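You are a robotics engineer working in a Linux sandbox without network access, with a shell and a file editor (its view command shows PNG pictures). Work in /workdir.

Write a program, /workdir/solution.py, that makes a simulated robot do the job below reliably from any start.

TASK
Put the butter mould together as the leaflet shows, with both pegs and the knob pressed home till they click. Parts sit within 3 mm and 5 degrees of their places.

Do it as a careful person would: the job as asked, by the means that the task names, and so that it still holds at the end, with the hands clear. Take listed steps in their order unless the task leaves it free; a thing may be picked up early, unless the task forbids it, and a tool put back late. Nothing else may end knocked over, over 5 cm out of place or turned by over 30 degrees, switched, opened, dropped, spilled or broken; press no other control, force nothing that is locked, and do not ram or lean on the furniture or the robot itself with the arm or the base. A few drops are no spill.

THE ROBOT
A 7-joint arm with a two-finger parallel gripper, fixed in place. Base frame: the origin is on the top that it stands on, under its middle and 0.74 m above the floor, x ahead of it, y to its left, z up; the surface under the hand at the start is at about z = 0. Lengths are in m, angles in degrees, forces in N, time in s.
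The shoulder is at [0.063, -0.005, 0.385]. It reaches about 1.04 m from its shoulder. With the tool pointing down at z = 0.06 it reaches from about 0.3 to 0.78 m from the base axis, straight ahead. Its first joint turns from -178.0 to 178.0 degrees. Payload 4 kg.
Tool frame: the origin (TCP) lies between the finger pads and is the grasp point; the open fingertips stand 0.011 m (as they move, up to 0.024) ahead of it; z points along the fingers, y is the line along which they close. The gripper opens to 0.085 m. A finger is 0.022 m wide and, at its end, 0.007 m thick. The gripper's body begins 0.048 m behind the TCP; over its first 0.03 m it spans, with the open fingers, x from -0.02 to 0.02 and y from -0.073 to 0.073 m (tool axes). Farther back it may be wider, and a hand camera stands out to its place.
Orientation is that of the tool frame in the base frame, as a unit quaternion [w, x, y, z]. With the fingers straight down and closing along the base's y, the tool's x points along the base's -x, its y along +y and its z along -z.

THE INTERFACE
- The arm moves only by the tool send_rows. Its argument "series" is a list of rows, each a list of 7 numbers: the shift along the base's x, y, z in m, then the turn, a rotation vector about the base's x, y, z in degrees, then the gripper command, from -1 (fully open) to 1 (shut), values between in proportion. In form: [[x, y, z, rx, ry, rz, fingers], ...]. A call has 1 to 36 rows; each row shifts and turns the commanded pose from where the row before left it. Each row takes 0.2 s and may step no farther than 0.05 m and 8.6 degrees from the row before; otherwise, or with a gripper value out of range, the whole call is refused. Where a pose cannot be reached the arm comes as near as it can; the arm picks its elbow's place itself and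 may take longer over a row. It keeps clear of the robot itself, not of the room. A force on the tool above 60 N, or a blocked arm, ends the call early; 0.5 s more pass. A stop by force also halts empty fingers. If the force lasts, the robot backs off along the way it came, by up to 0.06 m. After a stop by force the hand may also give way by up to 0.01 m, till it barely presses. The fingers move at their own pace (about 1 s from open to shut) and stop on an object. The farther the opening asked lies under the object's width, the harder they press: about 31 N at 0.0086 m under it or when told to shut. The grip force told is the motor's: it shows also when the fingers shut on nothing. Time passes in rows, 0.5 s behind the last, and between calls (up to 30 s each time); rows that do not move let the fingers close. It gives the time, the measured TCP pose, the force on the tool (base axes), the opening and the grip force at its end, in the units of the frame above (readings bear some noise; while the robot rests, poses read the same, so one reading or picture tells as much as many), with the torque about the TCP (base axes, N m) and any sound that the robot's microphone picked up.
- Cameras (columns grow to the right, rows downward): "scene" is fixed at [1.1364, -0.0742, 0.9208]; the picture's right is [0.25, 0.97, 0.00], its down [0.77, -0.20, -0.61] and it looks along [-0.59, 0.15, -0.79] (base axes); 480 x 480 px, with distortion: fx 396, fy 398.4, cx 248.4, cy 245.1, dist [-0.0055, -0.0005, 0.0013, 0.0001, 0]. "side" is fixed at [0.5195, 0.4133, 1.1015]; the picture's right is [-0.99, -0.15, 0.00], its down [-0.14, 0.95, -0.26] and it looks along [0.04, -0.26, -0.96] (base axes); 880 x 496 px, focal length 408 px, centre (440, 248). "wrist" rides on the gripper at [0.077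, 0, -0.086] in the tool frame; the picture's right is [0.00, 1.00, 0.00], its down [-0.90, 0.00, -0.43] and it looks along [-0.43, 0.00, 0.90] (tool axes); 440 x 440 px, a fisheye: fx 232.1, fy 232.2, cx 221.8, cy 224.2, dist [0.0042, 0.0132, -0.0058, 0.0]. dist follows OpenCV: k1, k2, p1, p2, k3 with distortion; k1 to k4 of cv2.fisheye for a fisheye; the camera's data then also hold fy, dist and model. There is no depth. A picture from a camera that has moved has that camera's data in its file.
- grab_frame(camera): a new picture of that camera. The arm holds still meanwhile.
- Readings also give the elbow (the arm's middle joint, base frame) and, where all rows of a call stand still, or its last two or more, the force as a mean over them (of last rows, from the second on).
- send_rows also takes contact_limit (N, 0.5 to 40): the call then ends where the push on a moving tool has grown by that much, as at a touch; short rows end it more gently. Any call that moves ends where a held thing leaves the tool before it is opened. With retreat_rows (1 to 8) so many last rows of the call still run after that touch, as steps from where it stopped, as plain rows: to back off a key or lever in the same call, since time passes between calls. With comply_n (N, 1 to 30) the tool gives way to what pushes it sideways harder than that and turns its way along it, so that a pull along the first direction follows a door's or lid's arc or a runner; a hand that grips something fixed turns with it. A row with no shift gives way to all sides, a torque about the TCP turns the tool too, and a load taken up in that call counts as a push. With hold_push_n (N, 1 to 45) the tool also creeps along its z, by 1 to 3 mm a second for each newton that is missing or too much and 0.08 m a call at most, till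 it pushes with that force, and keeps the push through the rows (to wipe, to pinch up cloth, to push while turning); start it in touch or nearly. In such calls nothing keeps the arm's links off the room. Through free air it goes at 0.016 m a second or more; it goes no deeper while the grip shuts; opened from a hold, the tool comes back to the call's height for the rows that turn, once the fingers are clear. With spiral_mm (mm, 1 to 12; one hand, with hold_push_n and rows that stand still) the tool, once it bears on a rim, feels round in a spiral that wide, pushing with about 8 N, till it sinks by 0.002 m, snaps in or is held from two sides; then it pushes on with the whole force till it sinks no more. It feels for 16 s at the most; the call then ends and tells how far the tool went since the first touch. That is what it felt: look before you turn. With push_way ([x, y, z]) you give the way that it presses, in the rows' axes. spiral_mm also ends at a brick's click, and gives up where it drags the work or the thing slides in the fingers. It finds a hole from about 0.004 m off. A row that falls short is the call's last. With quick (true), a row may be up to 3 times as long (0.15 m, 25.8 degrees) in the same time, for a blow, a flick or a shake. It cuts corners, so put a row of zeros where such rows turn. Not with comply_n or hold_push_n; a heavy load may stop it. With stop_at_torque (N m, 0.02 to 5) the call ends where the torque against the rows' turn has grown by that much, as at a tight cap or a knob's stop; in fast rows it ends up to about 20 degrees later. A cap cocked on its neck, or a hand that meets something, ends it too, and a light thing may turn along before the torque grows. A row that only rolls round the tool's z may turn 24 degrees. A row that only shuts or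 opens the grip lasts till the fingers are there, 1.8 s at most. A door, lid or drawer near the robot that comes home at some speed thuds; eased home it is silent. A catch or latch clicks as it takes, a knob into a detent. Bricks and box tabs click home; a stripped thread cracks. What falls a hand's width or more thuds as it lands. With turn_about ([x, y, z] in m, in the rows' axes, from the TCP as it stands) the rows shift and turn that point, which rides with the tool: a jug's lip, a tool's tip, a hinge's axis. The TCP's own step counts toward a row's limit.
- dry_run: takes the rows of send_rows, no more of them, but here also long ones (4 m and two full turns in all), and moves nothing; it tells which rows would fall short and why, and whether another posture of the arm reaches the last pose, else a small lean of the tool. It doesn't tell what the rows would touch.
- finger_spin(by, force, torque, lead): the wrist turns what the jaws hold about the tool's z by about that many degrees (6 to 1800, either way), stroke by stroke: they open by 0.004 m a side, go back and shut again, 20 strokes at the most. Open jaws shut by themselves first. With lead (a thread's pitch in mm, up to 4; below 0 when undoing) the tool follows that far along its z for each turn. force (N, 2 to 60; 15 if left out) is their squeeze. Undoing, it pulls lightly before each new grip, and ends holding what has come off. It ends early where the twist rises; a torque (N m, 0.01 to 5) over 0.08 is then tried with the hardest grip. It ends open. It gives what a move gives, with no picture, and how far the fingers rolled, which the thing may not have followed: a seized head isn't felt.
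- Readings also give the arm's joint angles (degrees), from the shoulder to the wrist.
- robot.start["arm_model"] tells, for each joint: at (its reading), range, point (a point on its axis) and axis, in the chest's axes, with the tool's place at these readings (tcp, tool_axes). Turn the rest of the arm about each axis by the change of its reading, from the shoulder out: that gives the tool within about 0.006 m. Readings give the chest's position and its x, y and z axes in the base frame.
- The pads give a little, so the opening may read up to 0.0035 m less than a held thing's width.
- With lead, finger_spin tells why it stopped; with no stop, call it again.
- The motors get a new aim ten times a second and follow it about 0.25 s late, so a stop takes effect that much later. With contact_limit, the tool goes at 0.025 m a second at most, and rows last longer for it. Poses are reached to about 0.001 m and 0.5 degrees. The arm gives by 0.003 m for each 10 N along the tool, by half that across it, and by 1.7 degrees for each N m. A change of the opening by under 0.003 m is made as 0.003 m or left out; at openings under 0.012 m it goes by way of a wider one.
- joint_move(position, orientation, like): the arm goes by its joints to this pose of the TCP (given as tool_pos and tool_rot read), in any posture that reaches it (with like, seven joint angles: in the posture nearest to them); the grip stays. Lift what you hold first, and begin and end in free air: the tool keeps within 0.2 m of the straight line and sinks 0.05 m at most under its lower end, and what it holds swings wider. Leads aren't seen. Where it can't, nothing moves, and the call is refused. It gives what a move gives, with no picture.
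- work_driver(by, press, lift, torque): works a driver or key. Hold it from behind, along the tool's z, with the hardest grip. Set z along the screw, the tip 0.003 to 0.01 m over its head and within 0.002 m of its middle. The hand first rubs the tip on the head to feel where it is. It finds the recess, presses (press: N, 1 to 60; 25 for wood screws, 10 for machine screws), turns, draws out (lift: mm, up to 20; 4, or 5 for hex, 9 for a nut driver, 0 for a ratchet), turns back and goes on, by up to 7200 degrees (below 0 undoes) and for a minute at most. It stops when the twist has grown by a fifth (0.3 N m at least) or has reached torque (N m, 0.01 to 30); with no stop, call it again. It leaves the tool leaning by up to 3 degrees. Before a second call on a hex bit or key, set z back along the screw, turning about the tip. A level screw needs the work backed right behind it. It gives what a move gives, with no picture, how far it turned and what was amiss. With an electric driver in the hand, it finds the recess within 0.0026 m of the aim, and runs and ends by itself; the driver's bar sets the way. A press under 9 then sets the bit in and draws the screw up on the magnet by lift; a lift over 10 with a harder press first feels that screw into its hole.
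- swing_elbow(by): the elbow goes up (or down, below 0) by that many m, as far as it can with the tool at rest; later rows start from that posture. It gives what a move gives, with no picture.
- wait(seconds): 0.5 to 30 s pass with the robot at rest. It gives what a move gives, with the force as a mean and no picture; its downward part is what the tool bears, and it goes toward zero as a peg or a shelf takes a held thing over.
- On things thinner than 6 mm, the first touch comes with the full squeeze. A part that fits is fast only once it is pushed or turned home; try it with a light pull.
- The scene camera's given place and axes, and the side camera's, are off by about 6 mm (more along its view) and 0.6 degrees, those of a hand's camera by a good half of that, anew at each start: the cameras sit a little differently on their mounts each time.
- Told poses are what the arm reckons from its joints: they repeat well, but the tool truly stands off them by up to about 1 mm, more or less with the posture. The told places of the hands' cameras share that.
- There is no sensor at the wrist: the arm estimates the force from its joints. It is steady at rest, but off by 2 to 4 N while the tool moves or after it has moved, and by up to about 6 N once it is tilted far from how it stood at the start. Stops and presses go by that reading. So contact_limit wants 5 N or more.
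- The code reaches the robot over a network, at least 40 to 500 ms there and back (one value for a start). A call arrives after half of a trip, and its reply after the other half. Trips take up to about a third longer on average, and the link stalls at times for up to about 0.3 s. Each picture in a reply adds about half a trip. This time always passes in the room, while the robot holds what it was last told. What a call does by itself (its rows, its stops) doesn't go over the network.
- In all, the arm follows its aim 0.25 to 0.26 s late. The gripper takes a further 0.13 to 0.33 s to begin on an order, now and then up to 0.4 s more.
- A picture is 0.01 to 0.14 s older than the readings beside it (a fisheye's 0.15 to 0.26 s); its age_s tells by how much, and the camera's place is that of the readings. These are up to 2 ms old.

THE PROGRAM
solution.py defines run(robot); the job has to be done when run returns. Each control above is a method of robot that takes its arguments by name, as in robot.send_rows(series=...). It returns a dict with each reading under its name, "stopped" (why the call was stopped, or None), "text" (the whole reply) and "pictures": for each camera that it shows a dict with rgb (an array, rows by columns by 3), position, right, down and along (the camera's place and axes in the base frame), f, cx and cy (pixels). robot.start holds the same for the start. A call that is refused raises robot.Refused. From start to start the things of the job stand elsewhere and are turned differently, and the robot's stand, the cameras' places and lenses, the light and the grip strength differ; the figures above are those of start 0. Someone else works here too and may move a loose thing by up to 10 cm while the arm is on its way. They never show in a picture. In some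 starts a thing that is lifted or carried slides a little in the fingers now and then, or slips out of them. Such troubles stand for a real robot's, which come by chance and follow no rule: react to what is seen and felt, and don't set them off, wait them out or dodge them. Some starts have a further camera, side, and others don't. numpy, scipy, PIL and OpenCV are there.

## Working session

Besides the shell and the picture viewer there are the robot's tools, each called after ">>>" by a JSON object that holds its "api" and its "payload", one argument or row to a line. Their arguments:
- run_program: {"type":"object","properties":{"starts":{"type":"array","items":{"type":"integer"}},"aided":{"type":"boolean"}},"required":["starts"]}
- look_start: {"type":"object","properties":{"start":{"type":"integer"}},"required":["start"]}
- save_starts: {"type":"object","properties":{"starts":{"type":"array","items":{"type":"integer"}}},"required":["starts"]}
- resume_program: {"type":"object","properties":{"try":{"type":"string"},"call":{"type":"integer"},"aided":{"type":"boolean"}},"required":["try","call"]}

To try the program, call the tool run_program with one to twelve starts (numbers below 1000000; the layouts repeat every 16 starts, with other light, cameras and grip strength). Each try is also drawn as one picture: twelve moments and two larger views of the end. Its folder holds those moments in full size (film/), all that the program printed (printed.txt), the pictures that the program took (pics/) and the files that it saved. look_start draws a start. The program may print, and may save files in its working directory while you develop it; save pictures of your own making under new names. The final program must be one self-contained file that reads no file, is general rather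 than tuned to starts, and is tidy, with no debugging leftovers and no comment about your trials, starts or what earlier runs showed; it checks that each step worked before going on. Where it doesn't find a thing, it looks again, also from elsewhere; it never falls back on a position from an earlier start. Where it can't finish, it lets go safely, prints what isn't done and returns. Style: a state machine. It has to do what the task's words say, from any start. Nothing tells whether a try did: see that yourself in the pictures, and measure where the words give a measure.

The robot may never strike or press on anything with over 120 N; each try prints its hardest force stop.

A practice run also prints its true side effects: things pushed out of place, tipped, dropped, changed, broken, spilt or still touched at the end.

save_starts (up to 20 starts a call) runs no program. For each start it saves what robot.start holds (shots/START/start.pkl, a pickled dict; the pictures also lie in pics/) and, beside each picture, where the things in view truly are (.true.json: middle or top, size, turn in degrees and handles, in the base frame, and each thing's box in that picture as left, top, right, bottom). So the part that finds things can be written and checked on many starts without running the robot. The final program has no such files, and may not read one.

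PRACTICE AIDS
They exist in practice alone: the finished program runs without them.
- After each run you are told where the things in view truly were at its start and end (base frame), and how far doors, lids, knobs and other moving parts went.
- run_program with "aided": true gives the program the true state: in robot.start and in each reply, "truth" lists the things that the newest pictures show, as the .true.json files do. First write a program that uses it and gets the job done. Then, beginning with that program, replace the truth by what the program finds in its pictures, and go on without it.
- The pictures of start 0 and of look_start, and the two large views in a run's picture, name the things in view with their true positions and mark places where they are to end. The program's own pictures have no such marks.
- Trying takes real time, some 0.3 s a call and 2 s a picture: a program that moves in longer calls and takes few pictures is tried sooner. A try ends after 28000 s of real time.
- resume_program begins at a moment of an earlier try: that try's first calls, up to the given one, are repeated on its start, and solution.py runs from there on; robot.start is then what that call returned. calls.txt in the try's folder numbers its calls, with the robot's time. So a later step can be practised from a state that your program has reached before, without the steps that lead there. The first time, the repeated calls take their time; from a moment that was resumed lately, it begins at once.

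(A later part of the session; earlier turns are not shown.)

```bash
cd /workdir && ls && wc -l src/*.py dev_tail.py dev.py && cat src/10_geom.py src/20_parts.py
```

```text
build.py
core.py
dev.py
dev_tail.py
exp1.py
explib.py
lg.sh
meas.py
meas2.py
meas3.py
mk.sh
mount0.pkl
ov.py
pics
rt3.sh
runs
shots
solution.py
src
start0
t1.py
t10.py
t2.py
t3.py
t4.py
t5.py
t6.py
t7.py
t8.py
t9.py
tools.py
v
  261 src/10_geom.py
  161 src/20_parts.py
  302 src/30_vision.py
  178 src/35_world.py
  129 src/40_arm.py
  206 src/45_plan.py
  389 src/50_job.py
   77 dev_tail.py
   37 dev.py
 1740 total
import collections
import copy
import functools
import itertools

import cv2
import numpy as np
from scipy import linalg, ndimage
from scipy.spatial import ConvexHull, cKDTree
from scipy.spatial.transform import Rotation

MM = 1e-3
X, Y, Z = np.eye(3)


# ---------------------------------------------------------------- poses (4 x 4 matrices)

def pose(R=None, p=(0, 0, 0)):
    T = np.eye(4)
    if R is not None:
        T[:3, :3] = R
    T[:3, 3] = p
    return T


def turn(axis, degrees):
    return cv2.Rodrigues(np.radians(degrees) * np.asarray(axis, float))[0]


def spin(axis, degrees):
    return pose(turn(axis, degrees))


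def shift(x=0.0, y=0.0, z=0.0):
    return pose(None, (x, y, z))


def moved(T, by):
    return pose(T[:3, :3], T[:3, 3] + by)


def inv(T):
    return pose(T[:3, :3].T, -T[:3, :3].T @ T[:3, 3])


def apply(T, P):
    return np.asarray(P, float) @ T[:3, :3].T + T[:3, 3]


def unit(v):
    v = np.asarray(v, float)
    return v / np.maximum(np.linalg.norm(v, axis=-1, keepdims=True), 1e-12)


def rotvec(R):
    return Rotation.from_matrix(R).as_rotvec()


def step_pose(d):
    return pose(Rotation.from_rotvec(d[3:]).as_matrix(), d[:3])


def pose_step(T):
    return np.r_[T[:3, 3], rotvec(T[:3, :3])]


def between(A, B, share):
    """The pose that lies this share of the way from A to B."""
    R = Rotation.from_rotvec(share * rotvec(B[:3, :3] @ A[:3, :3].T)).as_matrix()
    return pose(R @ A[:3, :3], A[:3, 3] + share * (B[:3, 3] - A[:3, 3]))


def apart(A, B):
    """The distance and the angle between two poses."""
    return np.linalg.norm(A[:3, 3] - B[:3, 3]), np.degrees(np.linalg.norm(rotvec(A[:3, :3] @ B[:3, :3].T)))


def frame_at(p):
    return pose(None, p)


def heading(v):
    return float(np.degrees(np.arctan2(v[1], v[0])))


def angle(a, b):
    return float(np.degrees(np.arccos(np.clip(unit(a) @ unit(b), -1, 1))))


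def wrap(degrees, period=360.0):
    return (degrees + period / 2) % period - period / 2


def aligning(a, b):
    """The least rotation that takes direction a to direction b."""
    axis = np.cross(a, b)
    if np.linalg.norm(axis) < 1e-9:
        axis = np.cross(a, X if abs(a[0]) < 0.9 else Y)
    return turn(unit(axis), angle(a, b))


# ---------------------------------------------------------------- shapes (given in mm, kept in m)

def thinned(points, gap):
    """The points, less those that lie within `gap` of an earlier one that is kept."""
    keep, tree = np.ones(len(points), bool), cKDTree(points)
    for i in range(len(points)):
        if keep[i]:
            keep[tree.query_ball_point(points[i], gap)] = False
            keep[i] = True
    return points[keep]


class Piece:
    """A convex solid."""

    def __init__(self, corners):
        self.corners = np.asarray(corners, float) * MM
        self.planes = np.unique(ConvexHull(self.corners).equations.round(7), axis=0)
        self.centre = (self.corners.min(0) + self.corners.max(0)) / 2
        self.radius = np.linalg.norm(self.corners - self.centre, axis=1).max()

    def distance(self, P):
        return (P @ self.planes[:, :3].T + self.planes[:, 3]).max(-1)

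    def outline(self):
        return self.corners if self.radius < 0.05 else self.skin(self.radius / 4)

    def skin(self, spacing):
        """Points about `spacing` apart all over the solid, its corners among them."""
        points = [self.corners]
        for a, b, c in self.corners[ConvexHull(self.corners).simplices]:
            n = int(max(np.linalg.norm([b - a, c - a, c - b], axis=1)) / spacing * 1.5) + 1
            i, j = np.triu_indices(n + 1)
            points.append(a + np.outer(i, b - a) / n + np.outer(n - j, c - a) / n)
        points = np.concatenate(points)
        rank = (np.abs(points @ self.planes[:, :3].T + self.planes[:, 3]) < 1e-6).sum(1)
        return thinned(points[np.argsort(-rank, kind="stable")], 0.75 * spacing)

    def hides(self, P, eye, slack):
        """Which of the points the solid hides from the eye."""
        hidden = np.zeros(len(P), bool)
        ray = eye - P
        t = np.clip(((self.centre - P) * ray).sum(1) / (ray * ray).sum(1), 0, 1)
        near = np.linalg.norm(P + t[:, None] * ray - self.centre, axis=1) < self.radius + abs(slack)
        if near.any():
            out = P[near] @ self.planes[:, :3].T + self.planes[:, 3] + slack
            rate = ray[near] @ self.planes[:, :3].T
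            at = -out / np.where(np.abs(rate) < 1e-12, 1e-12, rate)
            enter = np.where(rate <= -1e-12, at, 0).max(1, initial=0)
            leave = np.where(rate > -1e-12, at, 1).min(1, initial=1)
            hidden[near] = enter < leave
        return hidden


def ring(r, z, n, at=(0, 0)):
    a = np.arange(n) * 2 * np.pi / n
    return np.c_[at[0] + r * np.cos(a), at[1] + r * np.sin(a), np.full(n, float(z))]


class Shape:
    """A union of convex pieces, with the edges by which a camera can follow it."""

    def __init__(self, spacing=2.5):
        self.spacing = spacing
        self.pieces, self.smooth = [], []
        self.points, self.tangents = np.zeros((0, 3)), np.zeros((0, 3))

    def line(self, a, b):
        a, b = np.array(a, float), np.array(b, float)
        length = np.linalg.norm(b - a)
        if length > 3.5:
            t = np.linspace(1.7, length - 1.7, max(1, round((length - 3.4) / self.spacing) + 1)) / length
            self.points = np.r_[self.points, (a + t[:, None] * (b - a)) * MM]
            self.tangents = np.r_[self.tangents, np.tile(unit(b - a), (len(t), 1))]
        return self

    def loop(self, corners):
        for a, b in zip(corners, np.roll(corners, -1, axis=0)):
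            self.line(a, b)
        return self

    def rectangle(self, x0, x1, y0, y1, z):
        return self.loop([(x0, y0, z), (x1, y0, z), (x1, y1, z), (x0, y1, z)])

    def circle(self, r, z, at=(0, 0)):
        n = max(20, round(2 * np.pi * r / self.spacing))
        self.points = np.r_[self.points, ring(r, z, n, at) * MM]
        self.tangents = np.r_[self.tangents, np.cross(Z, ring(1, 0, n))]
        return self

    def solid(self, x0, x1, y0, y1, z0, z1):
        self.pieces.append(Piece(list(itertools.product((x0, x1), (y0, y1), (z0, z1)))))
        return self

    def box(self, x0, x1, y0, y1, z0, z1, foot=True):
        self.solid(x0, x1, y0, y1, z0, z1).rectangle(x0, x1, y0, y1, z1)
        if foot:
            self.rectangle(x0, x1, y0, y1, z0)
        for x, y in itertools.product((x0, x1), (y0, y1)):
            self.line((x, y, z0), (x, y, z1))
        return self

    def lathe(self, profile):
        """A convex turned piece round z; the profile lists (radius, height)."""
        self.pieces.append(Piece(np.concatenate([ring(r, z, 16) for r, z in profile])))
        self.smooth.append(np.concatenate([ring(r, z, 48) for r, z in profile]) * MM)
        return self

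    def tube(self, inner, profile):
        """A turned piece with a bore, made of sectors."""
        rings = np.array([ring(r, z, 16) for r, z in profile + [(inner, profile[0][1]), (inner, profile[-1][1])]])
        self.pieces += [Piece(np.r_[rings[:, k - 1], rings[:, k]]) for k in range(16)]
        self.smooth.append(np.concatenate([ring(r, z, 48) for r, z in profile]) * MM)
        return self.circle(inner, profile[0][1]).circle(inner, profile[-1][1])

    def add(self, other, T):
        for piece in other.pieces:
            self.pieces.append(Piece(apply(T, piece.corners) / MM))
        self.smooth += [apply(T, cloud) for cloud in other.smooth]
        self.points = np.r_[self.points, apply(T, other.points)]
        self.tangents = np.r_[self.tangents, other.tangents @ T[:3, :3].T]
        return self

    def hides(self, P, eye, slack):
        hidden = np.zeros(len(P), bool)
        for piece in self.pieces:
            hidden |= piece.hides(P, eye, slack)
        return hidden

    def distance(self, P):
        return np.min([piece.distance(P) for piece in self.pieces], axis=0)

    def skin(self, spacing):
        spacing = max(spacing, max(piece.radius for piece in self.pieces) / 16)
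        points = np.concatenate([piece.skin(spacing) for piece in self.pieces])
        return points[self.distance(points) > -0.1 * MM]

    def flesh(self, low, high):
        """Points spread evenly through the inside."""
        points = np.random.default_rng(0).uniform(low, high, (3000, 3))
        return points[self.distance(points) < 0][:300]

    def contour(self, eye):
        """Points and tangents of the edges and outlines that the eye sees (shape's own frame)."""
        P, T = [self.points], [self.tangents]
        for cloud in self.smooth:
            view = aligning(unit(cloud.mean(0) - eye), Z)
            q = (cloud - eye) @ view.T
            flat = q[:, :2] / q[:, 2:] * np.linalg.norm(cloud.mean(0) - eye)
            order = ConvexHull(flat).vertices
            order = np.r_[order, order[0]]
            run = np.r_[0, np.cumsum(np.linalg.norm(np.diff(flat[order], axis=0), axis=1))]
            s = np.arange(0, run[-1], 0.6 * self.spacing * MM)
            along = lambda u: np.stack([np.interp(u % run[-1], run, c) for c in cloud[order].T], 1)
            P.append(along(s))
            T.append(unit(along(s + 0.5 * MM) - along(s - 0.5 * MM)))
        P, T = np.concatenate(P), np.concatenate(T)
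        seen = ~self.hides(P, eye, 0.15 * MM)
        return P[seen], T[seen]
# ---------------------------------------------------------------- the things of the job

class Kind:
    """What is known of a sort of thing: shape, colour, how it can lie and where the jaws can take it.

    `rests` are the directions of its own frame that may point up, the usual ones first. `holds` are
    (closing axis, width, point between the pads, awkwardness). `flips` are the axes of half turns
    about its middle that leave it as it was; a `round` thing is the same at any turn about its z.
    `dyed` is the body that shows the colour, where that is not the whole shape.
    """

    def __init__(self, name, shape, colour, rests=(Z,), holds=(), flips=(), round=False, dyed=None):
        self.name, self.shape, self.colour, self.holds, self.round = name, shape, colour, holds, round
        self.dyed = (dyed or shape).pieces
        self.corners = np.concatenate([piece.corners for piece in shape.pieces])
        self.middle = (self.corners.min(0) + self.corners.max(0)) / 2
        self.half = self.corners.max(0) - self.middle
        self.radius = np.linalg.norm(self.corners - self.middle, axis=1).max()
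        self.skin = shape.skin(5 * MM if self.radius > 0.03 else 3 * MM)
        self.flesh = shape.flesh(self.corners.min(0), self.corners.max(0))
        self.flips = [np.eye(4)] + [shift(*self.middle) @ spin(axis, 180) @ shift(*-self.middle) for axis in flips]
        turns = range(0, 360, 15) if round else [0]
        self.symmetries = np.array([flip @ spin(Z, degrees) for flip in self.flips for degrees in turns])
        self.rests = []
        for up in rests:
            T = pose(aligning(unit(up), Z))
            self.rests.append(moved(T, -np.r_[apply(T, self.middle)[:2], apply(T, self.corners)[:, 2].min()]))


class Thing:
    """One thing in the room; T is its pose, or None while it is not found."""

    def __init__(self, kind, T=None):
        self.kind, self.T = kind, T

    @property
    def middle(self):
        return apply(self.T, self.kind.middle)

    def distance(self, P):
        return self.kind.shape.distance(apply(inv(self.T), P))


def base_shape():
    shape = Shape().box(-119.7, 119.7, -74.9, 74.9, 0, 19, foot=False).box(-109.75, 109.75, -54.8, 54.8, 19, 32)
    shape.rectangle(-30.6, 30.6, -14.3, 14.3, 32)
    for k in (-1, 1):
        shape.rectangle(-75.3, 75.3, k * 25.6, k * 38.3, 32)
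        shape.box(k * 96 - 10.8, k * 96 + 10.8, -10.8, 10.8, 32, 90).circle(3.9, 90, (k * 96, 0))
    return shape


def wall_shape(length, height, notch, root, notches_up):
    inner, outer = notch
    level = (lambda z: z) if notches_up else (lambda z: height - z)
    half = [(length, 0), (length, height), (outer, height), (outer, root), (inner, root), (inner, height)]
    outline = [(x, level(z)) for x, z in half] + [(-x, level(z)) for x, z in half[::-1]]
    shape = Shape()
    for y in (-5.9, 5.9):
        shape.loop([(x, y, z) for x, z in outline])
    for x, z in outline:
        shape.line((x, -5.9, z), (x, 5.9, z))
    shape.solid(-length, length, -5.9, 5.9, level(0), level(root)).solid(-inner, inner, -5.9, 5.9, 0, height)
    return shape.solid(outer, length, -5.9, 5.9, 0, height).solid(-length, -outer, -5.9, 5.9, 0, height)


def board_shape():
    shape = Shape().box(-120, 120, -120, 120, 0, 8, foot=False).add(PEG_HOLDER, np.eye(4))
    return shape.solid(-65, -55, 54, 118, 8, 16).solid(55, 65, 54, 118, 8, 16)


def leaflet_shape():
    shape = Shape(10).loop([(-210, -96, 0), (210, -96, 0), (210, 39, 265), (-210, 39, 265)])
    shape.pieces.append(Piece([(x, y, z) for x in (-210, 210) for y, z in ((-96, 0), (39, 265), (96, 0))]))
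    return shape


PEG_HOLDER = Shape().box(-110, -20, -100, -70, 8, 26, foot=False).circle(4.5, 26, (-90, -85)).circle(4.5, 26, (-40, -85))
BASE = Kind("base", base_shape(), "wood", flips=[Z], dyed=Shape().solid(-110, 110, -55, 55, 19, 32))
RACK = Kind("slotted board", Shape().box(-90, 90, -110, 110, 0, 8, foot=False), "slate", flips=[Z])
BOARD = Kind("butter board", board_shape(), "slate", dyed=Shape().solid(-120, 120, -120, 120, 0, 8))
STAND = Kind("robot's stand", Shape().solid(-100, 121, -140, 209, 60, 98).solid(-100, 140, -90, 90, 0, 60)
             .solid(-85, -15, 115, 185, 0, 900), "slate")
LEAFLET = Kind("leaflet", leaflet_shape(), "white")
BLOCK = Kind("carved block", Shape().box(-49.4, 49.4, -25.4, 25.4, 8, 20).solid(-30, 30, -14, 14, 0, 8), "carved",
             rests=[Z, -Z, Y, X], flips=[Z],
             holds=[(Y, 51, (0, 0, 14), 0), (Y, 51, (25, 0, 14), 1), (Y, 51, (-25, 0, 14), 1)])
LONG_SIDE = Kind("long side", wall_shape(74.6, 64, (49.4, 62.6), 34.5, True), "beech", rests=[Z, Y, -Z, X], flips=[Z],
                 holds=[(Y, 12, (0, 0, 50), 0), (Y, 12, (0, 0, 14), 1), (Y, 12, (35, 0, 45), 2), (Y, 12, (-35, 0, 45), 2),
                        (Z, 64, (0, 0, 32), 1), (Z, 64, (35, 0, 32), 1), (Z, 64, (-35, 0, 32), 1)])
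SHORT_END = Kind("short end", wall_shape(51.5, 58, (25.3, 38.8), 28, False), "beech", rests=[Z, Y, -Z, X], flips=[Z],
                 holds=[(Y, 12, (0, 0, 46), 0), (Y, 12, (0, 0, 14), 1), (Y, 12, (14, 0, 44), 2), (Y, 12, (-14, 0, 44), 2),
                        (Z, 58, (0, 0, 29), 1), (Z, 58, (14, 0, 29), 1), (Z, 58, (-14, 0, 29), 1)])
PLUNGER = Kind("plunger", Shape().box(-49.4, 49.4, -25.4, 25.4, 0, 10).lathe([(8, 10), (8, 75), (7, 76)])
               .lathe([(5, 76), (5, 86), (4, 87)]), "beech", rests=[Z, (0, 1, -0.27), (1, 0, -0.58)], flips=[Z],
               holds=[(X, 16, (0, 0, 62), 0), (Y, 16, (0, 0, 62), 0), (Y, 51, (30, 0, 5), 4), (Y, 51, (-30, 0, 5), 4)])
YOKE = Kind("yoke", Shape().box(-109.8, 109.8, -24.9, 24.9, 0, 12).circle(8.1, 12).circle(8.1, 0)
            .circle(4, 12, (96, 0)).circle(4, 12, (-96, 0)).circle(4, 0, (96, 0)).circle(4, 0, (-96, 0)), "beech",
            rests=[Z, Y], flips=[X, Y, Z],
            holds=[(Y, 50, (0, 0, 6), 0), (Y, 50, (25, 0, 6), 2), (Y, 50, (-25, 0, 6), 2), (Z, 12, (22, 0, 6), 2)])
PEG = Kind("peg", Shape(2).lathe([(2.6, 0), (4.05, 2), (4.05, 27.3)])
           .lathe([(8.4, 27.3), (9, 27.9), (9, 38.2), (7.8, 42), (5.3, 44.8)]), "walnut", rests=[X, Z, -Z], round=True,
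           holds=[(Y, 18, (0, 0, 33), 0), (Y, 8, (0, 0, 14), 3), (Z, 45, (0, 0, 22.4), 2)])
COLLAR = Kind("collar", Shape(2).tube(8.5, [(15.2, 0), (15.9, 0.7), (15.9, 11.3), (15.2, 12)]), "brass",
              rests=[Z, (0.42, 0, 1), X], flips=[X], round=True, dyed=Shape().lathe([(15.9, 0), (15.9, 12)]),
              holds=[(Y, 32, (0, 0, 6), 0), (Z, 12, (0, 0, 6), 2)])
KNOB = Kind("knob", Shape(2).lathe([(12.4, 0), (12.4, 2.5), (11, 6)])
            .lathe([(11, 6), (16.8, 12), (17.8, 17.7), (17.6, 22), (15, 26), (8, 28.5), (1, 29)]), "walnut",
            rests=[Z, (1, 0, 0.29), -Z], round=True, holds=[(Y, 35.6, (0, 0, 18), 0), (Z, 29, (0, 0, 14.5), 3)])


class Step:
    """A step of the leaflet: a part, its place on the base (mm, degrees) and how far it slides down to it (mm).

    A part that `clicks` is pressed home with the fingertips, so it may be let go that many mm early.
    """

    def __init__(self, kind, place, depth, yaw=0, clicks=()):
        self.kind, self.depth, self.clicks = kind, depth * MM, np.array(clicks) * MM
        self.T = frame_at(np.array(place) * MM) @ spin(Z, yaw)


STEPS = [Step(BLOCK, (0, 0, 26), 6),
         Step(LONG_SIDE, (0, -32, 26), 18), Step(LONG_SIDE, (0, 32, 26), 18),
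         Step(SHORT_END, (-56, 0, 32), 58, yaw=90), Step(SHORT_END, (56, 0, 32), 58, yaw=90),
         Step(PLUNGER, (0, 0, 46), 44),
         Step(YOKE, (0, 0, 90), 43),
         Step(PEG, (-96, 0, 74.7), 27.3, clicks=(0, 4, 8, 11, 14)), Step(PEG, (96, 0, 74.7), 27.3, clicks=(0, 4, 8, 11, 14)),
         Step(COLLAR, (0, 0, 102), 31),
         Step(KNOB, (0, 0, 122), 11, clicks=(0,))]


# ---------------------------------------------------------------- the hand

SPAN = 0.0853


def fingertip(opening):
    """How far the fingertips stand ahead of the TCP."""
    return np.sqrt(0.0575 ** 2 - (0.037 - (SPAN - opening) / 2) ** 2) - 0.033


@functools.lru_cache(maxsize=None)
def hand(opening_mm):
    """The gripper in the tool frame: its shape, points all over it, its camera and wrist, and each point's berth."""
    u, t = opening_mm / 2, fingertip(opening_mm * MM) / MM
    outlines = [(11, [(u, t), (u + 7, t), (u + 7, t - 38), (u, t - 38)]),
                (14, [(u + 6, t - 12), (u + 13, t - 14), (u + 31, t - 45), (u + 31, t - 57), (u + 2, t - 51)]),
                (20, [(u + 1, t - 40), (u + 14, t - 40), (6, -80), (20, -84)]),
                (14, [(u + 17, t - 51), (u + 32, t - 51), (u / 4 + 60, -u / 2 - 72), (30, -92), (24, -75)])]
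    shape = Shape()
    for half, outline in outlines:
        for side in (-1, 1):
            shape.pieces.append(Piece([(x, side * y, z) for x in (-half, half) for y, z in outline]))
    shape.pieces.append(Piece([(x * a, y * b, z) for a, b, z in ((22, 40, -60), (38, 43, -95), (40, 43, -150))
                               for x in (-1, 1) for y in (-1, 1)]))
    sight = copy.deepcopy(shape)
    shape.lathe([(50, -330), (50, -150)]).solid(30, 115, -24, 24, -130, -72).solid(30, 88, -48, 48, -185, -135)
    skin = [piece.skin(spacing * MM) for piece, spacing in zip(shape.pieces, [3.5] * 2 + [7] * 2 + [14] * 5 + [22] * 3)]
    berth = np.repeat([0] * 2 + [1] * 2 + [3] * 4 + [6] + [10] * 3, [len(points) for points in skin]) * MM
    return sight, np.concatenate(skin), berth
```

```bash
cd /workdir && cat src/30_vision.py src/35_world.py
```

```text
# ---------------------------------------------------------------- pictures

def soft(x, width):
    return 1 / (1 + np.exp(np.clip(-x / width, -30, 30)))


class Camera:
    """What is learnt of the hand's camera: how it sits on its mount, and the table's colour in it."""

    def __init__(self):
        self.mount = np.eye(4)
        self.margin = 12
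        self.table = None

    def learn_colour(self, views):
        rgb = np.concatenate([view.image[30:230:3, 80:360:3].reshape(-1, 3) for view in views])
        chroma = np.log((rgb[:, [0, 2]] + 6) / (rgb[:, [1]] + 6))
        counts, *edges = np.histogram2d(*chroma.T, bins=60, range=[(-0.9, -0.15), (-0.6, 0.3)], weights=rgb[:, 1])
        peak = np.unravel_index(ndimage.gaussian_filter(counts, 2).argmax(), counts.shape)
        near = np.linalg.norm(chroma - [edge[k] for edge, k in zip(edges, peak)], axis=1) < 0.1
        self.table = np.median(rgb[near], axis=0)


class View:
    """One picture of the hand's fisheye camera."""

    def __init__(self, picture, camera, tool, opening):
        self.camera, self.tool = camera, tool
        axes = np.c_[picture["right"], picture["down"], picture["along"]]
        self.told = pose(Rotation.from_matrix(axes).as_matrix(), picture["position"])
        self.focal = np.array([picture["f"], picture.get("fy", picture["f"])], float)
        self.centre = np.array([picture["cx"], picture["cy"]], float)
        self.dist = np.asarray(picture["dist"], float)
        self.image = cv2.GaussianBlur(np.asarray(picture["rgb"], np.float32), (0, 0), 0.6)
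        fingers = self.silhouette(hand(round(opening / MM))[0].pieces, tool, camera.margin)
        rows, columns = np.indices(fingers.shape)
        self.clear = np.pad(~fingers[4:-4, 4:-4], 4)
        self.clear &= np.hypot(columns - self.centre[0], rows - self.centre[1]) < 0.53 * fingers.shape[1]

    @property
    def T(self):
        return self.told @ self.camera.mount

    @property
    def eye(self):
        return self.T[:3, 3]

    def from_hand(self):
        """The same view with the tool frame in place of the base frame."""
        view = copy.copy(self)
        view.told = inv(self.tool) @ self.told
        return view

    def project(self, P):
        x, y, z = np.moveaxis(apply(inv(self.T), P), -1, 0)
        r = np.maximum(np.hypot(x, y), 1e-12)
        a = np.minimum(np.arctan2(r, z), 1.6)
        d, a2 = self.dist, a * a
        s = a * (1 + a2 * (d[0] + a2 * (d[1] + a2 * (d[2] + a2 * d[3])))) / r
        return np.stack([x * s, y * s], -1) * self.focal + self.centre

    def sees(self, q):
        column, row = np.moveaxis(np.clip(np.rint(q), 0, np.array(self.clear.shape[::-1]) - 1).astype(int), -1, 0)
        return self.clear[row, column]

    def silhouette(self, pieces, T, grown=0):
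        mask = np.zeros(self.image.shape[:2], np.uint8)
        for piece in pieces:
            q = np.rint(self.project(apply(T, piece.outline)) * 8).astype(np.int32)
            cv2.fillConvexPoly(mask, cv2.convexHull(q), 1, shift=3)
        return grow(mask, grown)

    def uncarved(self):
        """The same view without thin bright lines, such as those of a carving."""
        view = copy.copy(self)
        view.image = cv2.morphologyEx(self.image, cv2.MORPH_OPEN, cv2.getStructuringElement(cv2.MORPH_ELLIPSE, (9, 9)))
        return view

    def colours(self):
        """How well each pixel suits each material."""
        level = np.log((cv2.GaussianBlur(self.image, (0, 0), 0.6) + 6) / (self.camera.table + 6)).astype(np.float32)
        red, blue = level[..., 0] - level[..., 1], level[..., 2] - level[..., 1]
        glare = soft(self.image[..., 0] - min(238, 1.72 * self.camera.table[0]), 4)
        table = soft(0.15 - red, 0.025) * soft(blue + 0.15, 0.03) * (1 - glare)
        warm = soft(red - blue - 0.42 + 0.07 * glare + 0.1 * soft(-0.2 - level[..., 1], 0.05), 0.03)
        dark = soft(blue + 0.45 * red - 0.13, 0.03) * (1 - glare)
        yellow = soft(-blue - 0.62 * red, 0.03)
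        grey = (1 - table) * (1 - warm)
        cream = glare * (0.5 + 0.5 * soft(0.03 - blue, 0.02))
        return dict(table=table, wood=warm, beech=np.maximum(warm * (1 - 0.5 * dark), cream),
                    carved=np.maximum(warm * (0.6 + 0.4 * dark), cream), walnut=warm * (0.1 + 0.9 * dark),
                    brass=np.maximum(warm * (0.3 * (1 - dark) + 0.7 * yellow), 0.9 * glare),
                    white=grey * np.maximum(soft(level[..., 0] - 0.45, 0.05), glare) + 0.4 * warm,
                    slate=grey * (1 - 0.3 * glare) + 0.6 * warm)


def grow(mask, by):
    disc = cv2.getStructuringElement(cv2.MORPH_ELLIPSE, (2 * by + 1, 2 * by + 1))
    return cv2.dilate(mask.astype(np.uint8), disc) > 0


def sample(image, q):
    q = np.asarray(q, np.float32)
    flat = q.reshape(-1, 2)
    rows = np.resize(flat, (-(-max(len(flat), 1) // 1024), 1024, 2))
    out = cv2.remap(image, rows, None, cv2.INTER_LINEAR, borderMode=cv2.BORDER_REPLICATE)
    return out.reshape((-1,) + image.shape[2:])[:len(flat)].reshape(q.shape[:-1] + image.shape[2:])


# ---------------------------------------------------------------- fitting shapes to edges

def visible_contour(view, shape, T, others):
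    """The shape's contour at pose T, less what is hidden and what runs too close together to tell apart."""
    local, tangent = shape.contour(apply(inv(T), view.eye))
    P = apply(T, local)
    q = view.project(P)
    keep = view.sees(q)
    for other in others:
        back = inv(other.T)
        keep[keep] = ~other.kind.shape.hides(apply(back, P[keep]), apply(back, view.eye), 0.3 * MM)
    local, P, q, tangent = local[keep], P[keep], q[keep], tangent[keep]
    along = view.project(P + tangent @ T[:3, :3].T * 0.2 * MM) - q
    keep = np.linalg.norm(along, axis=1) > 0.3 * view.focal[0] * 0.2 * MM / np.linalg.norm(P - view.eye, axis=1)
    normal = unit(along)[:, ::-1] * (1, -1)
    if len(q) > 1:
        i, j = cKDTree(q).query_pairs(5.0, output_type="ndarray").T
        gap = np.abs(((q[j] - q[i]) * normal[i]).sum(1))
        crowded = (np.abs((normal[i] * normal[j]).sum(1)) > 0.95) & (gap > 0.9) & (gap < 2.8)
        top = np.where(P[i, 2] > P[j, 2] + 3 * MM, i, np.where(P[j, 2] > P[i, 2] + 3 * MM, j, -1))
        keep[i[crowded & (top != i)]] = keep[j[crowded & (top != j)]] = False
    return local[keep], normal[keep]


def find_edges(view, q, normal, reach):
    """For each point, the offset (px) along its normal of the likeliest edge, and that edge's strength."""
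    s = np.arange(-reach - 1.5, reach + 1.51, 0.5)
    side = normal[:, ::-1] * (1, -1)
    line = q[:, None] + s[None, :, None] * normal[:, None]
    colour = sum(sample(view.image, line + k * side[:, None]) for k in (-1.4, 0, 1.4)) / 3
    level = (colour[:, 2:] + colour[:, :-2]).mean(2) / 2
    slope = np.linalg.norm(colour[:, 2:] - colour[:, :-2], axis=2) / np.sqrt(level + 25) * 11
    s = s[1:-1]
    peak = (slope[:, 1:-1] >= slope[:, :-2]) & (slope[:, 1:-1] > slope[:, 2:])
    merit = np.where(peak, np.sqrt(slope[:, 1:-1]) * np.exp(-0.5 * (s[1:-1] / (0.8 * reach)) ** 2), 0)
    k = merit.argmax(1) + 1
    rows = np.arange(len(q))
    a, b, c = slope[rows, k - 1], slope[rows, k], slope[rows, k + 1]
    offset = s[k] + 0.25 * np.clip((a - c) / np.minimum(a - 2 * b + c, -1e-6), -1, 1)
    return offset, np.where(merit.max(1) > 0, b, 0)


def edge_terms(view, contour, T, reach):
    """Per contour point: its place, how its picture moves along the normal with it, the edge's offset, a weight."""
    P, normal = apply(T, contour[0]), contour[1]
    q = view.project(P)
    offset, strength = find_edges(view, q, normal, reach)
    grad = np.stack([((view.project(P + 1e-5 * e) - q) * normal).sum(1) / 1e-5 for e in np.eye(3)], 1)
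    return P, grad, offset, np.clip((strength - 4) / 12, 0, 1) / (1 + (offset / (0.3 * reach)) ** 2) ** 2


def jacobian(frame, P, grad):
    R = frame[:3, :3]
    return np.c_[grad @ R, np.cross(P - frame[:3, 3], grad) @ R]


def spread(*mm_and_degrees):
    return np.r_[np.array(mm_and_degrees[:3]) * MM, np.radians(mm_and_degrees[3:])]


def fit(shape, T, views, others, frame, sigma, reaches):
    """Moves the shape from T till its contour lies on the edges; `sigma` is how far it may be off in `frame`.

    Gives the pose, and the share of the contour that has found an edge, the worst direction counting half.
    """
    start, d = inv(frame) @ T, np.zeros(6)
    views = [view.uncarved() for view in views] if shape is BLOCK.shape else views
    for k, reach in enumerate(reaches):
        if k % 3 == 0:
            contours = [(view, visible_contour(view, shape, T, others)) for view in views]
        terms = [edge_terms(view, contour, T, reach) for view, contour in contours if len(contour[0])]
        if sum(len(term[0]) for term in terms) < 8:
            return T, 0.0
        P, grad, offset, weight = map(np.concatenate, zip(*terms))
        J = jacobian(moved(frame, frame[:3, :3] @ d[:3]), P, grad)
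        d = d + np.linalg.solve(J.T @ (J * weight[:, None]) + np.diag(sigma ** -2.0),
                                J.T @ (weight * offset) - d / sigma ** 2)
        T = frame @ step_pose(d) @ start
    J = jacobian(frame_at(P.mean(0)), P, grad)[:, :2]
    every = J.T @ J + np.eye(2)
    weakest = linalg.eigvalsh(J.T @ (J * weight[:, None]), every)[0]
    return T, float(weight.mean() + weakest) / 2


def calibrate(camera, shape, T, views):
    """Fits the pose of a thing that stands on the table together with the camera's seat on its mount."""
    sigma = np.r_[spread(30, 30, 0.1, 0.05, 0.05, 7), spread(2, 2, 2, 0.2, 0.2, 0.2)]
    level = pose(turn(Z, heading(T[:3, 0])), np.r_[T[:2, 3], 0])
    for reach in (10, 10, 8, 8, 6, 6, 4, 4, 3, 3, 2.5, 2.5):
        H = np.diag(sigma ** -2.0)
        g = -H @ np.r_[pose_step(inv(level) @ T), pose_step(camera.mount)]
        for view in views:
            contour = visible_contour(view, shape, T, [])
            if len(contour[0]):
                P, grad, offset, weight = edge_terms(view, contour, T, reach)
                J = np.c_[jacobian(T, P, grad), -jacobian(view.T, P, grad)]
                H, g = H + J.T @ (J * weight[:, None]), g + J.T @ (weight * offset)
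        d = np.linalg.solve(H, g)
        T, camera.mount = T @ step_pose(d[:6]), camera.mount @ step_pose(d[6:])
    camera.margin = 5
    return T


# ---------------------------------------------------------------- finding things

def unexplained(view, kind, others):
    """The view's map of the kind's colour, toned down where other things account for it."""
    colour = view.colours[kind.colour].copy()
    for other in others:
        if other.kind.holds or other.kind.colour == "wood" and not kind.round or other.kind.colour == kind.colour:
            mask = view.silhouette(other.kind.shape.pieces, other.T, 1)
            colour[mask] = np.minimum(colour[mask], 0.3 if kind.colour != "slate" else 0.5)
    return colour


def colour_match(kind, T, views, others):
    """How much more of the kind's colour lies inside its outline than just round it."""
    inside, outside = [np.zeros(0)], [np.full(5, 0.5)]
    for view in views:
        if view.sees(view.project(apply(T, kind.middle))):
            body = view.silhouette(kind.dyed, T)
            colour = unexplained(view, kind, others)
            inside.append(colour[~grow(~body, 1) & view.clear])
            outside.append(colour[grow(body, 4) & ~grow(body, 1) & view.clear])
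    inside, outside = np.concatenate(inside), np.concatenate(outside)
    return float(inside.mean() - outside.mean()) if len(inside) > 10 else 0.0


@functools.lru_cache(maxsize=None)
def probes(kind, rest):
    """Points in a resting thing, most just under its top, and points in the air round it, with weights."""
    T, step = kind.rests[rest], max(2 * MM, kind.radius / 22)
    corners = apply(T, kind.corners)
    x, y = [np.arange(-n, n + 1) * step for n in np.ceil((np.abs(corners[:, :2]).max(0) + 10 * MM) / step + 1)]
    z = np.arange(corners[:, 2].max() - 2 * MM, 0, -max(2 * MM, step / 2))
    P = np.stack(np.meshgrid(x, y, z, indexing="ij"), -1).reshape(-1, len(z), 3)
    depth = np.min([piece.distance(apply(inv(T), P)) for piece in kind.dyed], axis=0)
    depth = np.maximum(depth, -0.5 * MM)
    top = (depth < depth.min(1, keepdims=True) + 0.2 * MM).argmax(1)
    P, depth = P[np.arange(len(P)), top], depth.min(1)
    inner, outer = P[depth < 0], P[(depth > 2 * MM) & (depth < 3 * MM + max(4 * MM, step))]
    inner, outer = [Q[np.random.default_rng(0).permutation(len(Q))[:100]] for Q in (inner, outer)]
    if kind.holds:
        inner = np.r_[inner, apply(T, kind.flesh[:len(inner) // 2])]
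    return np.r_[inner, outer], np.r_[np.full(len(inner), 1 / len(inner)), np.full(len(outer), -1 / len(outer))]


class Chart:
    """The colours that a set of views agree on, over a patch of the table and the air above it."""

    def __init__(self, views, low, high, cell=3 * MM):
        self.views, self.cell, self.storeys = views, cell, {}
        self.grid = np.stack(np.meshgrid(*[np.arange(a, b, cell) for a, b in zip(low, high)], indexing="ij"), -1)

    def layer(self, images, storey):
        """The agreement of the images, one for each view, at the height of a storey."""
        if storey not in self.storeys:
            P = np.dstack([self.grid, np.full(self.grid.shape[:2], storey * 2 * self.cell)])
            pixels = [view.project(P).astype(np.float32) for view in self.views]
            weights = np.array([view.sees(q) * np.clip(unit(view.eye - P)[..., 2] - 0.5, 0, 1) ** 2
                                for view, q in zip(self.views, pixels)], np.float32)
            self.storeys[storey] = list(zip(pixels, weights / (weights.sum(0) + 1e-4)))
        return sum(weight * cv2.remap(np.sqrt(image), q, None, cv2.INTER_LINEAR)
                   for image, (q, weight) in zip(images, self.storeys[storey])) ** 2

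    def propose(self, kind, rest, level, images, allowed, count):
        """The poses at which the images best fill the kind's outline."""
        points, weight = probes(kind, rest)
        storeys, storey = np.unique(np.rint((points[:, 2] + level) / (2 * self.cell)).astype(int), return_inverse=True)
        volume = np.array([self.layer(images, k) for k in storeys])
        filled = ndimage.uniform_filter(volume[np.bincount(storey[weight > 0]).argmax()], 1 + 2 * int(kind.round) * 3)
        allowed = allowed & (filled > (0.1 if kind.round else 0.25))
        if kind.radius > 42 * self.cell:
            allowed[::2], allowed[:, ::2] = False, False
        cells = np.flatnonzero(allowed)
        upright = kind.round and abs(kind.rests[rest][2, 2]) > 0.99
        period = 180 if any(abs((kind.rests[rest] @ F @ inv(kind.rests[rest]))[0, 0] + 1) < 1e-3 and
                            (kind.rests[rest] @ F @ inv(kind.rests[rest]))[2, 2] > 0.99 for F in kind.flips) else 360
        yaws = [0] if upright else np.arange(0, period, np.clip(round(0.3 / kind.radius), 4, 15))
        found = []
        for yaw in yaws:
            i, j = np.rint(points @ turn(Z, yaw)[:2].T / self.cell).astype(int).T
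            score = volume.take(cells[:, None] + (storey * allowed.shape[0] + i) * allowed.shape[1] + j, mode="clip") @ weight
            best = np.argsort(-score)[:150]
            found += [(score[k], *self.grid.reshape(-1, 2)[cells[k]], yaw) for k in best if score[k] > 0.15]
        found, chosen = np.array(sorted(found, reverse=True)).reshape(-1, 4), []
        while len(found) and len(chosen) < count:
            score, x, y, yaw = found[0]
            chosen.append((score, shift(x, y, level) @ spin(Z, yaw) @ kind.rests[rest]))
            found = found[(np.hypot(found[:, 1] - x, found[:, 2] - y) > max(8 * MM, 0.3 * kind.radius))
                          | (np.abs(wrap(found[:, 3] - yaw, period)) > 35)]
        return chosen
# ---------------------------------------------------------------- what is where

def best_views(views, p, count):
    """The views that see the point best: from near and from above."""
    ray = [view.eye - p for view in views]
    merit = [r[2] / np.linalg.norm(r) ** 2 * view.sees(view.project(p)) for view, r in zip(views, ray)]
    return [views[k] for k in np.argsort(merit)[::-1][:count] if merit[k] > 0.35 * max(merit)]


def canonical(kind, T):
    """The same pose of a round thing, turned about its axis till its x points as far down as it can."""
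    if not kind.round:
        return T
    return T @ spin(Z, heading(-T[2, :2]) if abs(T[2, 2]) < 0.999 else -heading(T[:3, 0]))


LEVELS = (0.0, 8 * MM, 16 * MM)


class World:
    """The table and the things on it."""

    LOW, HIGH = np.array([-0.2, -0.8]), np.array([1.05, 0.85])

    def __init__(self):
        self.mould, self.leaflet = Thing(BASE), Thing(LEAFLET)
        self.boards = [Thing(BOARD), Thing(RACK)]
        kinds = [YOKE, LONG_SIDE, LONG_SIDE, SHORT_END, SHORT_END, PLUNGER, BLOCK, KNOB, COLLAR, PEG, PEG]
        self.loose = [Thing(kind) for kind in kinds]
        self.stand = Thing(STAND, np.eye(4))
        self.edges, self.rim = None, np.zeros((0, 2))

    def things(self, *but):
        every = [self.leaflet, self.mould, *self.boards, *self.loose]
        return [thing for thing in every if thing.T is not None and thing not in but]

    def near(self, p, reach, *but):
        return [thing for thing in self.things(*but) if np.linalg.norm(thing.middle - p) < reach + thing.kind.radius]

    def gaps(self, P, *but, reach=0.04):
        """Each point's distance, up to `reach`, from the table and the things on it."""
        flat = P.reshape(-1, 3)
        gap = np.minimum(flat[:, 2], reach)
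        low, high = flat.min(0), flat.max(0)
        for thing in self.things(*but) + [self.stand]:
            berth = 0.02 if thing is self.leaflet else 0.0
            corners = apply(thing.T, thing.kind.corners)
            if (corners.min(0) < high + reach + berth).all() and (corners.max(0) > low - reach - berth).all():
                local = apply(inv(thing.T), flat)
                near = np.flatnonzero((np.abs(local - thing.kind.middle) < thing.kind.half + reach + berth).all(1))
                gap[near] = np.minimum(gap[near], thing.kind.shape.distance(local[near]) - berth)
        return gap.reshape(P.shape[:-1])

    def learn_table(self, chart):
        green = chart.layer([view.colours["table"] for view in chart.views], 0) > 0.7
        green = ndimage.binary_opening(green, iterations=2)
        labels, _ = ndimage.label(green)
        sizes = np.bincount(labels[green])
        self.widen_table(chart.grid[green & (sizes > 0.05 * sizes.max())[labels]])

    def widen_table(self, points):
        hull = ConvexHull(np.r_[self.rim, points[:, :2]])
        self.edges, self.rim = hull.equations, hull.points[hull.vertices]

    def screen(self, view):
        """Takes the leaflet's drawings out of a view, and tones down the floor beyond the table."""
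        if self.leaflet.T is not None:
            view.clear &= ~view.silhouette(LEAFLET.shape.pieces, self.leaflet.T, 4)
        t = np.linspace(0, 1, 25)[:, None]
        rim = np.concatenate([a + t * (b - a) for a, b in zip(self.rim, np.roll(self.rim, -1, axis=0))])
        top = np.zeros(view.clear.shape, np.uint8)
        cv2.fillPoly(top, [np.rint(view.project(np.c_[rim, np.zeros(len(rim))])).astype(np.int32)], 1)
        beyond = ndimage.distance_transform_edt(top == 0) * view.eye[2] / view.focal[0]
        for name in ("walnut", "carved"):
            view.colours[name] *= np.interp(beyond, (7 * MM, 16 * MM), (1, 0.3)).astype(np.float32)
        return view

    def chart(self, views, p=None, reach=0.0):
        """A chart of the whole table, or of a patch round p."""
        low, high = self.rim.min(0) - 0.1, self.rim.max(0) + 0.1
        if p is not None:
            low, high = p[:2] - reach, p[:2] + reach
        return Chart(views, low, high)

    def inland(self, P):
        """How far the points lie inside the table's edge."""
        return -(P[..., :2] @ self.edges[:, :2].T + self.edges[:, 2]).max(-1)

    def clashes(self, kind, T, others):
        for other in others:
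            if bool(other.kind.holds) == bool(kind.holds) or "slate" not in (kind.colour, other.kind.colour):
                theirs = kind.shape.distance(apply(inv(T) @ other.T, other.kind.flesh))
                if np.mean(other.distance(apply(T, kind.flesh)) < 0) > 0.2 or np.mean(theirs < 0) > 0.2:
                    return True
        return False

    def stands(self, kind, T, others):
        """Whether something bears a thing at this pose."""
        P = apply(T, kind.skin)
        lowest = P[:, 2].min()
        borne = lowest < 22 * MM or any(other.distance(P).min() < 7 * MM for other in others)
        return lowest > -7 * MM and borne

    def judge(self, kind, T, views, reaches, leeway=1.0, but=()):
        """Fits a thing of this kind from T; gives how well it then explains the pictures, and the pose."""
        middle = apply(T, kind.middle)
        others = self.near(middle, kind.radius + 0.08, *but)
        views = best_views(views, middle, 3)
        lean = 0.1 if not kind.holds else 8 if kind.round else 0.06 / kind.radius
        sigma = leeway * spread(3, 3, 1.5 if kind.holds else 0.1, lean, lean, 4)
        hiding = [other for other in others if other.kind.colour != "slate" or not kind.round or abs(T[2, 2]) > 0.9]
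        T, support = fit(kind.shape, T, views, hiding, frame_at(middle), sigma, reaches)
        if not support or self.clashes(kind, T, others) or not self.stands(kind, T, others):
            return 0.0, T
        return support + colour_match(kind, T, views, others), canonical(kind, T)

    def search(self, thing, chart, anyhow=False):
        """The best (score, pose) for the thing all over the chart; `anyhow` allows for its having been dropped."""
        kind = thing.kind
        rests = range(len(kind.rests) if anyhow or kind.round else 1)
        levels = [0.0] + [8 * MM] * bool(kind.holds) + [20 * MM, 32 * MM, 50 * MM, 96 * MM] * anyhow
        images = [unexplained(view, kind, self.things(thing)) for view in chart.views]
        allowed = self.inland(chart.grid) > (-0.025 if kind.round else 0.012)
        proposals = [(score, T, 0.1 * rest ** 0.5) for rest, level in itertools.product(rests, levels)
                     for score, T in chart.propose(kind, rest, level, images, allowed, 8)]
        proposals.sort(key=lambda proposal: proposal[2] - proposal[0])
        reaches = (24, 24, 16, 12, 8, 6) if kind is LEAFLET else (7, 6, 5, 4, 3, 3)
        judged = [(*self.judge(kind, T, chart.views, reaches, but=[thing]), odd)
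                  for _, T, odd in proposals[:48 if anyhow else 16]]
        return max(judged, key=lambda entry: entry[0] - 0.3 * entry[2], default=(0.0, None))[:2]

    def find(self, thing, chart, anyhow=False):
        score, T = self.search(thing, chart, anyhow)
        thing.T = T if score > (0.7 if thing.kind.holds else 0.6) else None

    def track(self, thing, views, closely=False, anyhow=False):
        """Follows a part from where it was last seen, and looks round about where it no longer is; gives the score."""
        kind, middle = thing.kind, thing.middle
        score, T = self.judge(kind, thing.T, views, (7, 6, 5, 4, 3, 3), but=[thing])
        for reach, enough in ((0.025, np.inf if closely or kind.round else 1.3), (0.15, 1.05)):
            if score < enough:
                found = self.search(thing, self.chart(views, middle, reach + kind.radius), anyhow)
                if found[0] > score + 0.02:
                    score, T = found
        if score > 0.8:
            thing.T = self.levelled(kind, T, views, [thing])
        elif closely or score < 0.5:
            thing.T = None
        return score

    def levelled(self, kind, T, views, but):
        """Where a thing lies flat on the table or a board, its pose fitted with that in mind."""
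        for rest, flip in itertools.product(kind.rests, kind.flips):
            up = T[:3, :3] @ flip[:3, :3] @ rest[2, :3]
            if np.abs(rest[2, :3]).max() > 0.999 and angle(up, Z) < (7 if kind.round else 2.5):
                middle = apply(T, kind.middle)
                flat = frame_at(middle) @ pose(aligning(up, Z)) @ frame_at(-middle) @ T
                lowest = apply(flat, kind.corners)[:, 2].min()
                level = min(LEVELS, key=lambda z: abs(z - lowest))
                if abs(level - lowest) < 3.5 * MM:
                    others = [other for other in self.near(middle, kind.radius + 0.08, *but) if other.kind.holds]
                    return fit(kind.shape, moved(flat, (level - lowest) * Z), views, others, frame_at(middle),
                               spread(2, 2, 0.02, 0.01, 0.01, 2), (3, 3, 2.5, 2.5))[0]
        return T

    def find_boards(self, chart):
        for board in self.boards:
            if board.T is None:
                self.find(board, chart)
            if board.T is not None:
                self.widen_table(apply(board.T, board.kind.corners))
        board = self.boards[0]
        if board.T is not None:
            def holder_seen(T):
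                spot = apply(T, PEG_HOLDER.pieces[0].centre)
                views = best_views(chart.views, spot, 3)
                return fit(PEG_HOLDER, T, views, [], frame_at(spot), spread(1, 1, 0.3, 0.1, 0.1, 0.5), (4, 3, 3))[1]
            board.T = max((board.T @ spin(Z, yaw) for yaw in (0, 90, 180, 270)), key=holder_seen)
```

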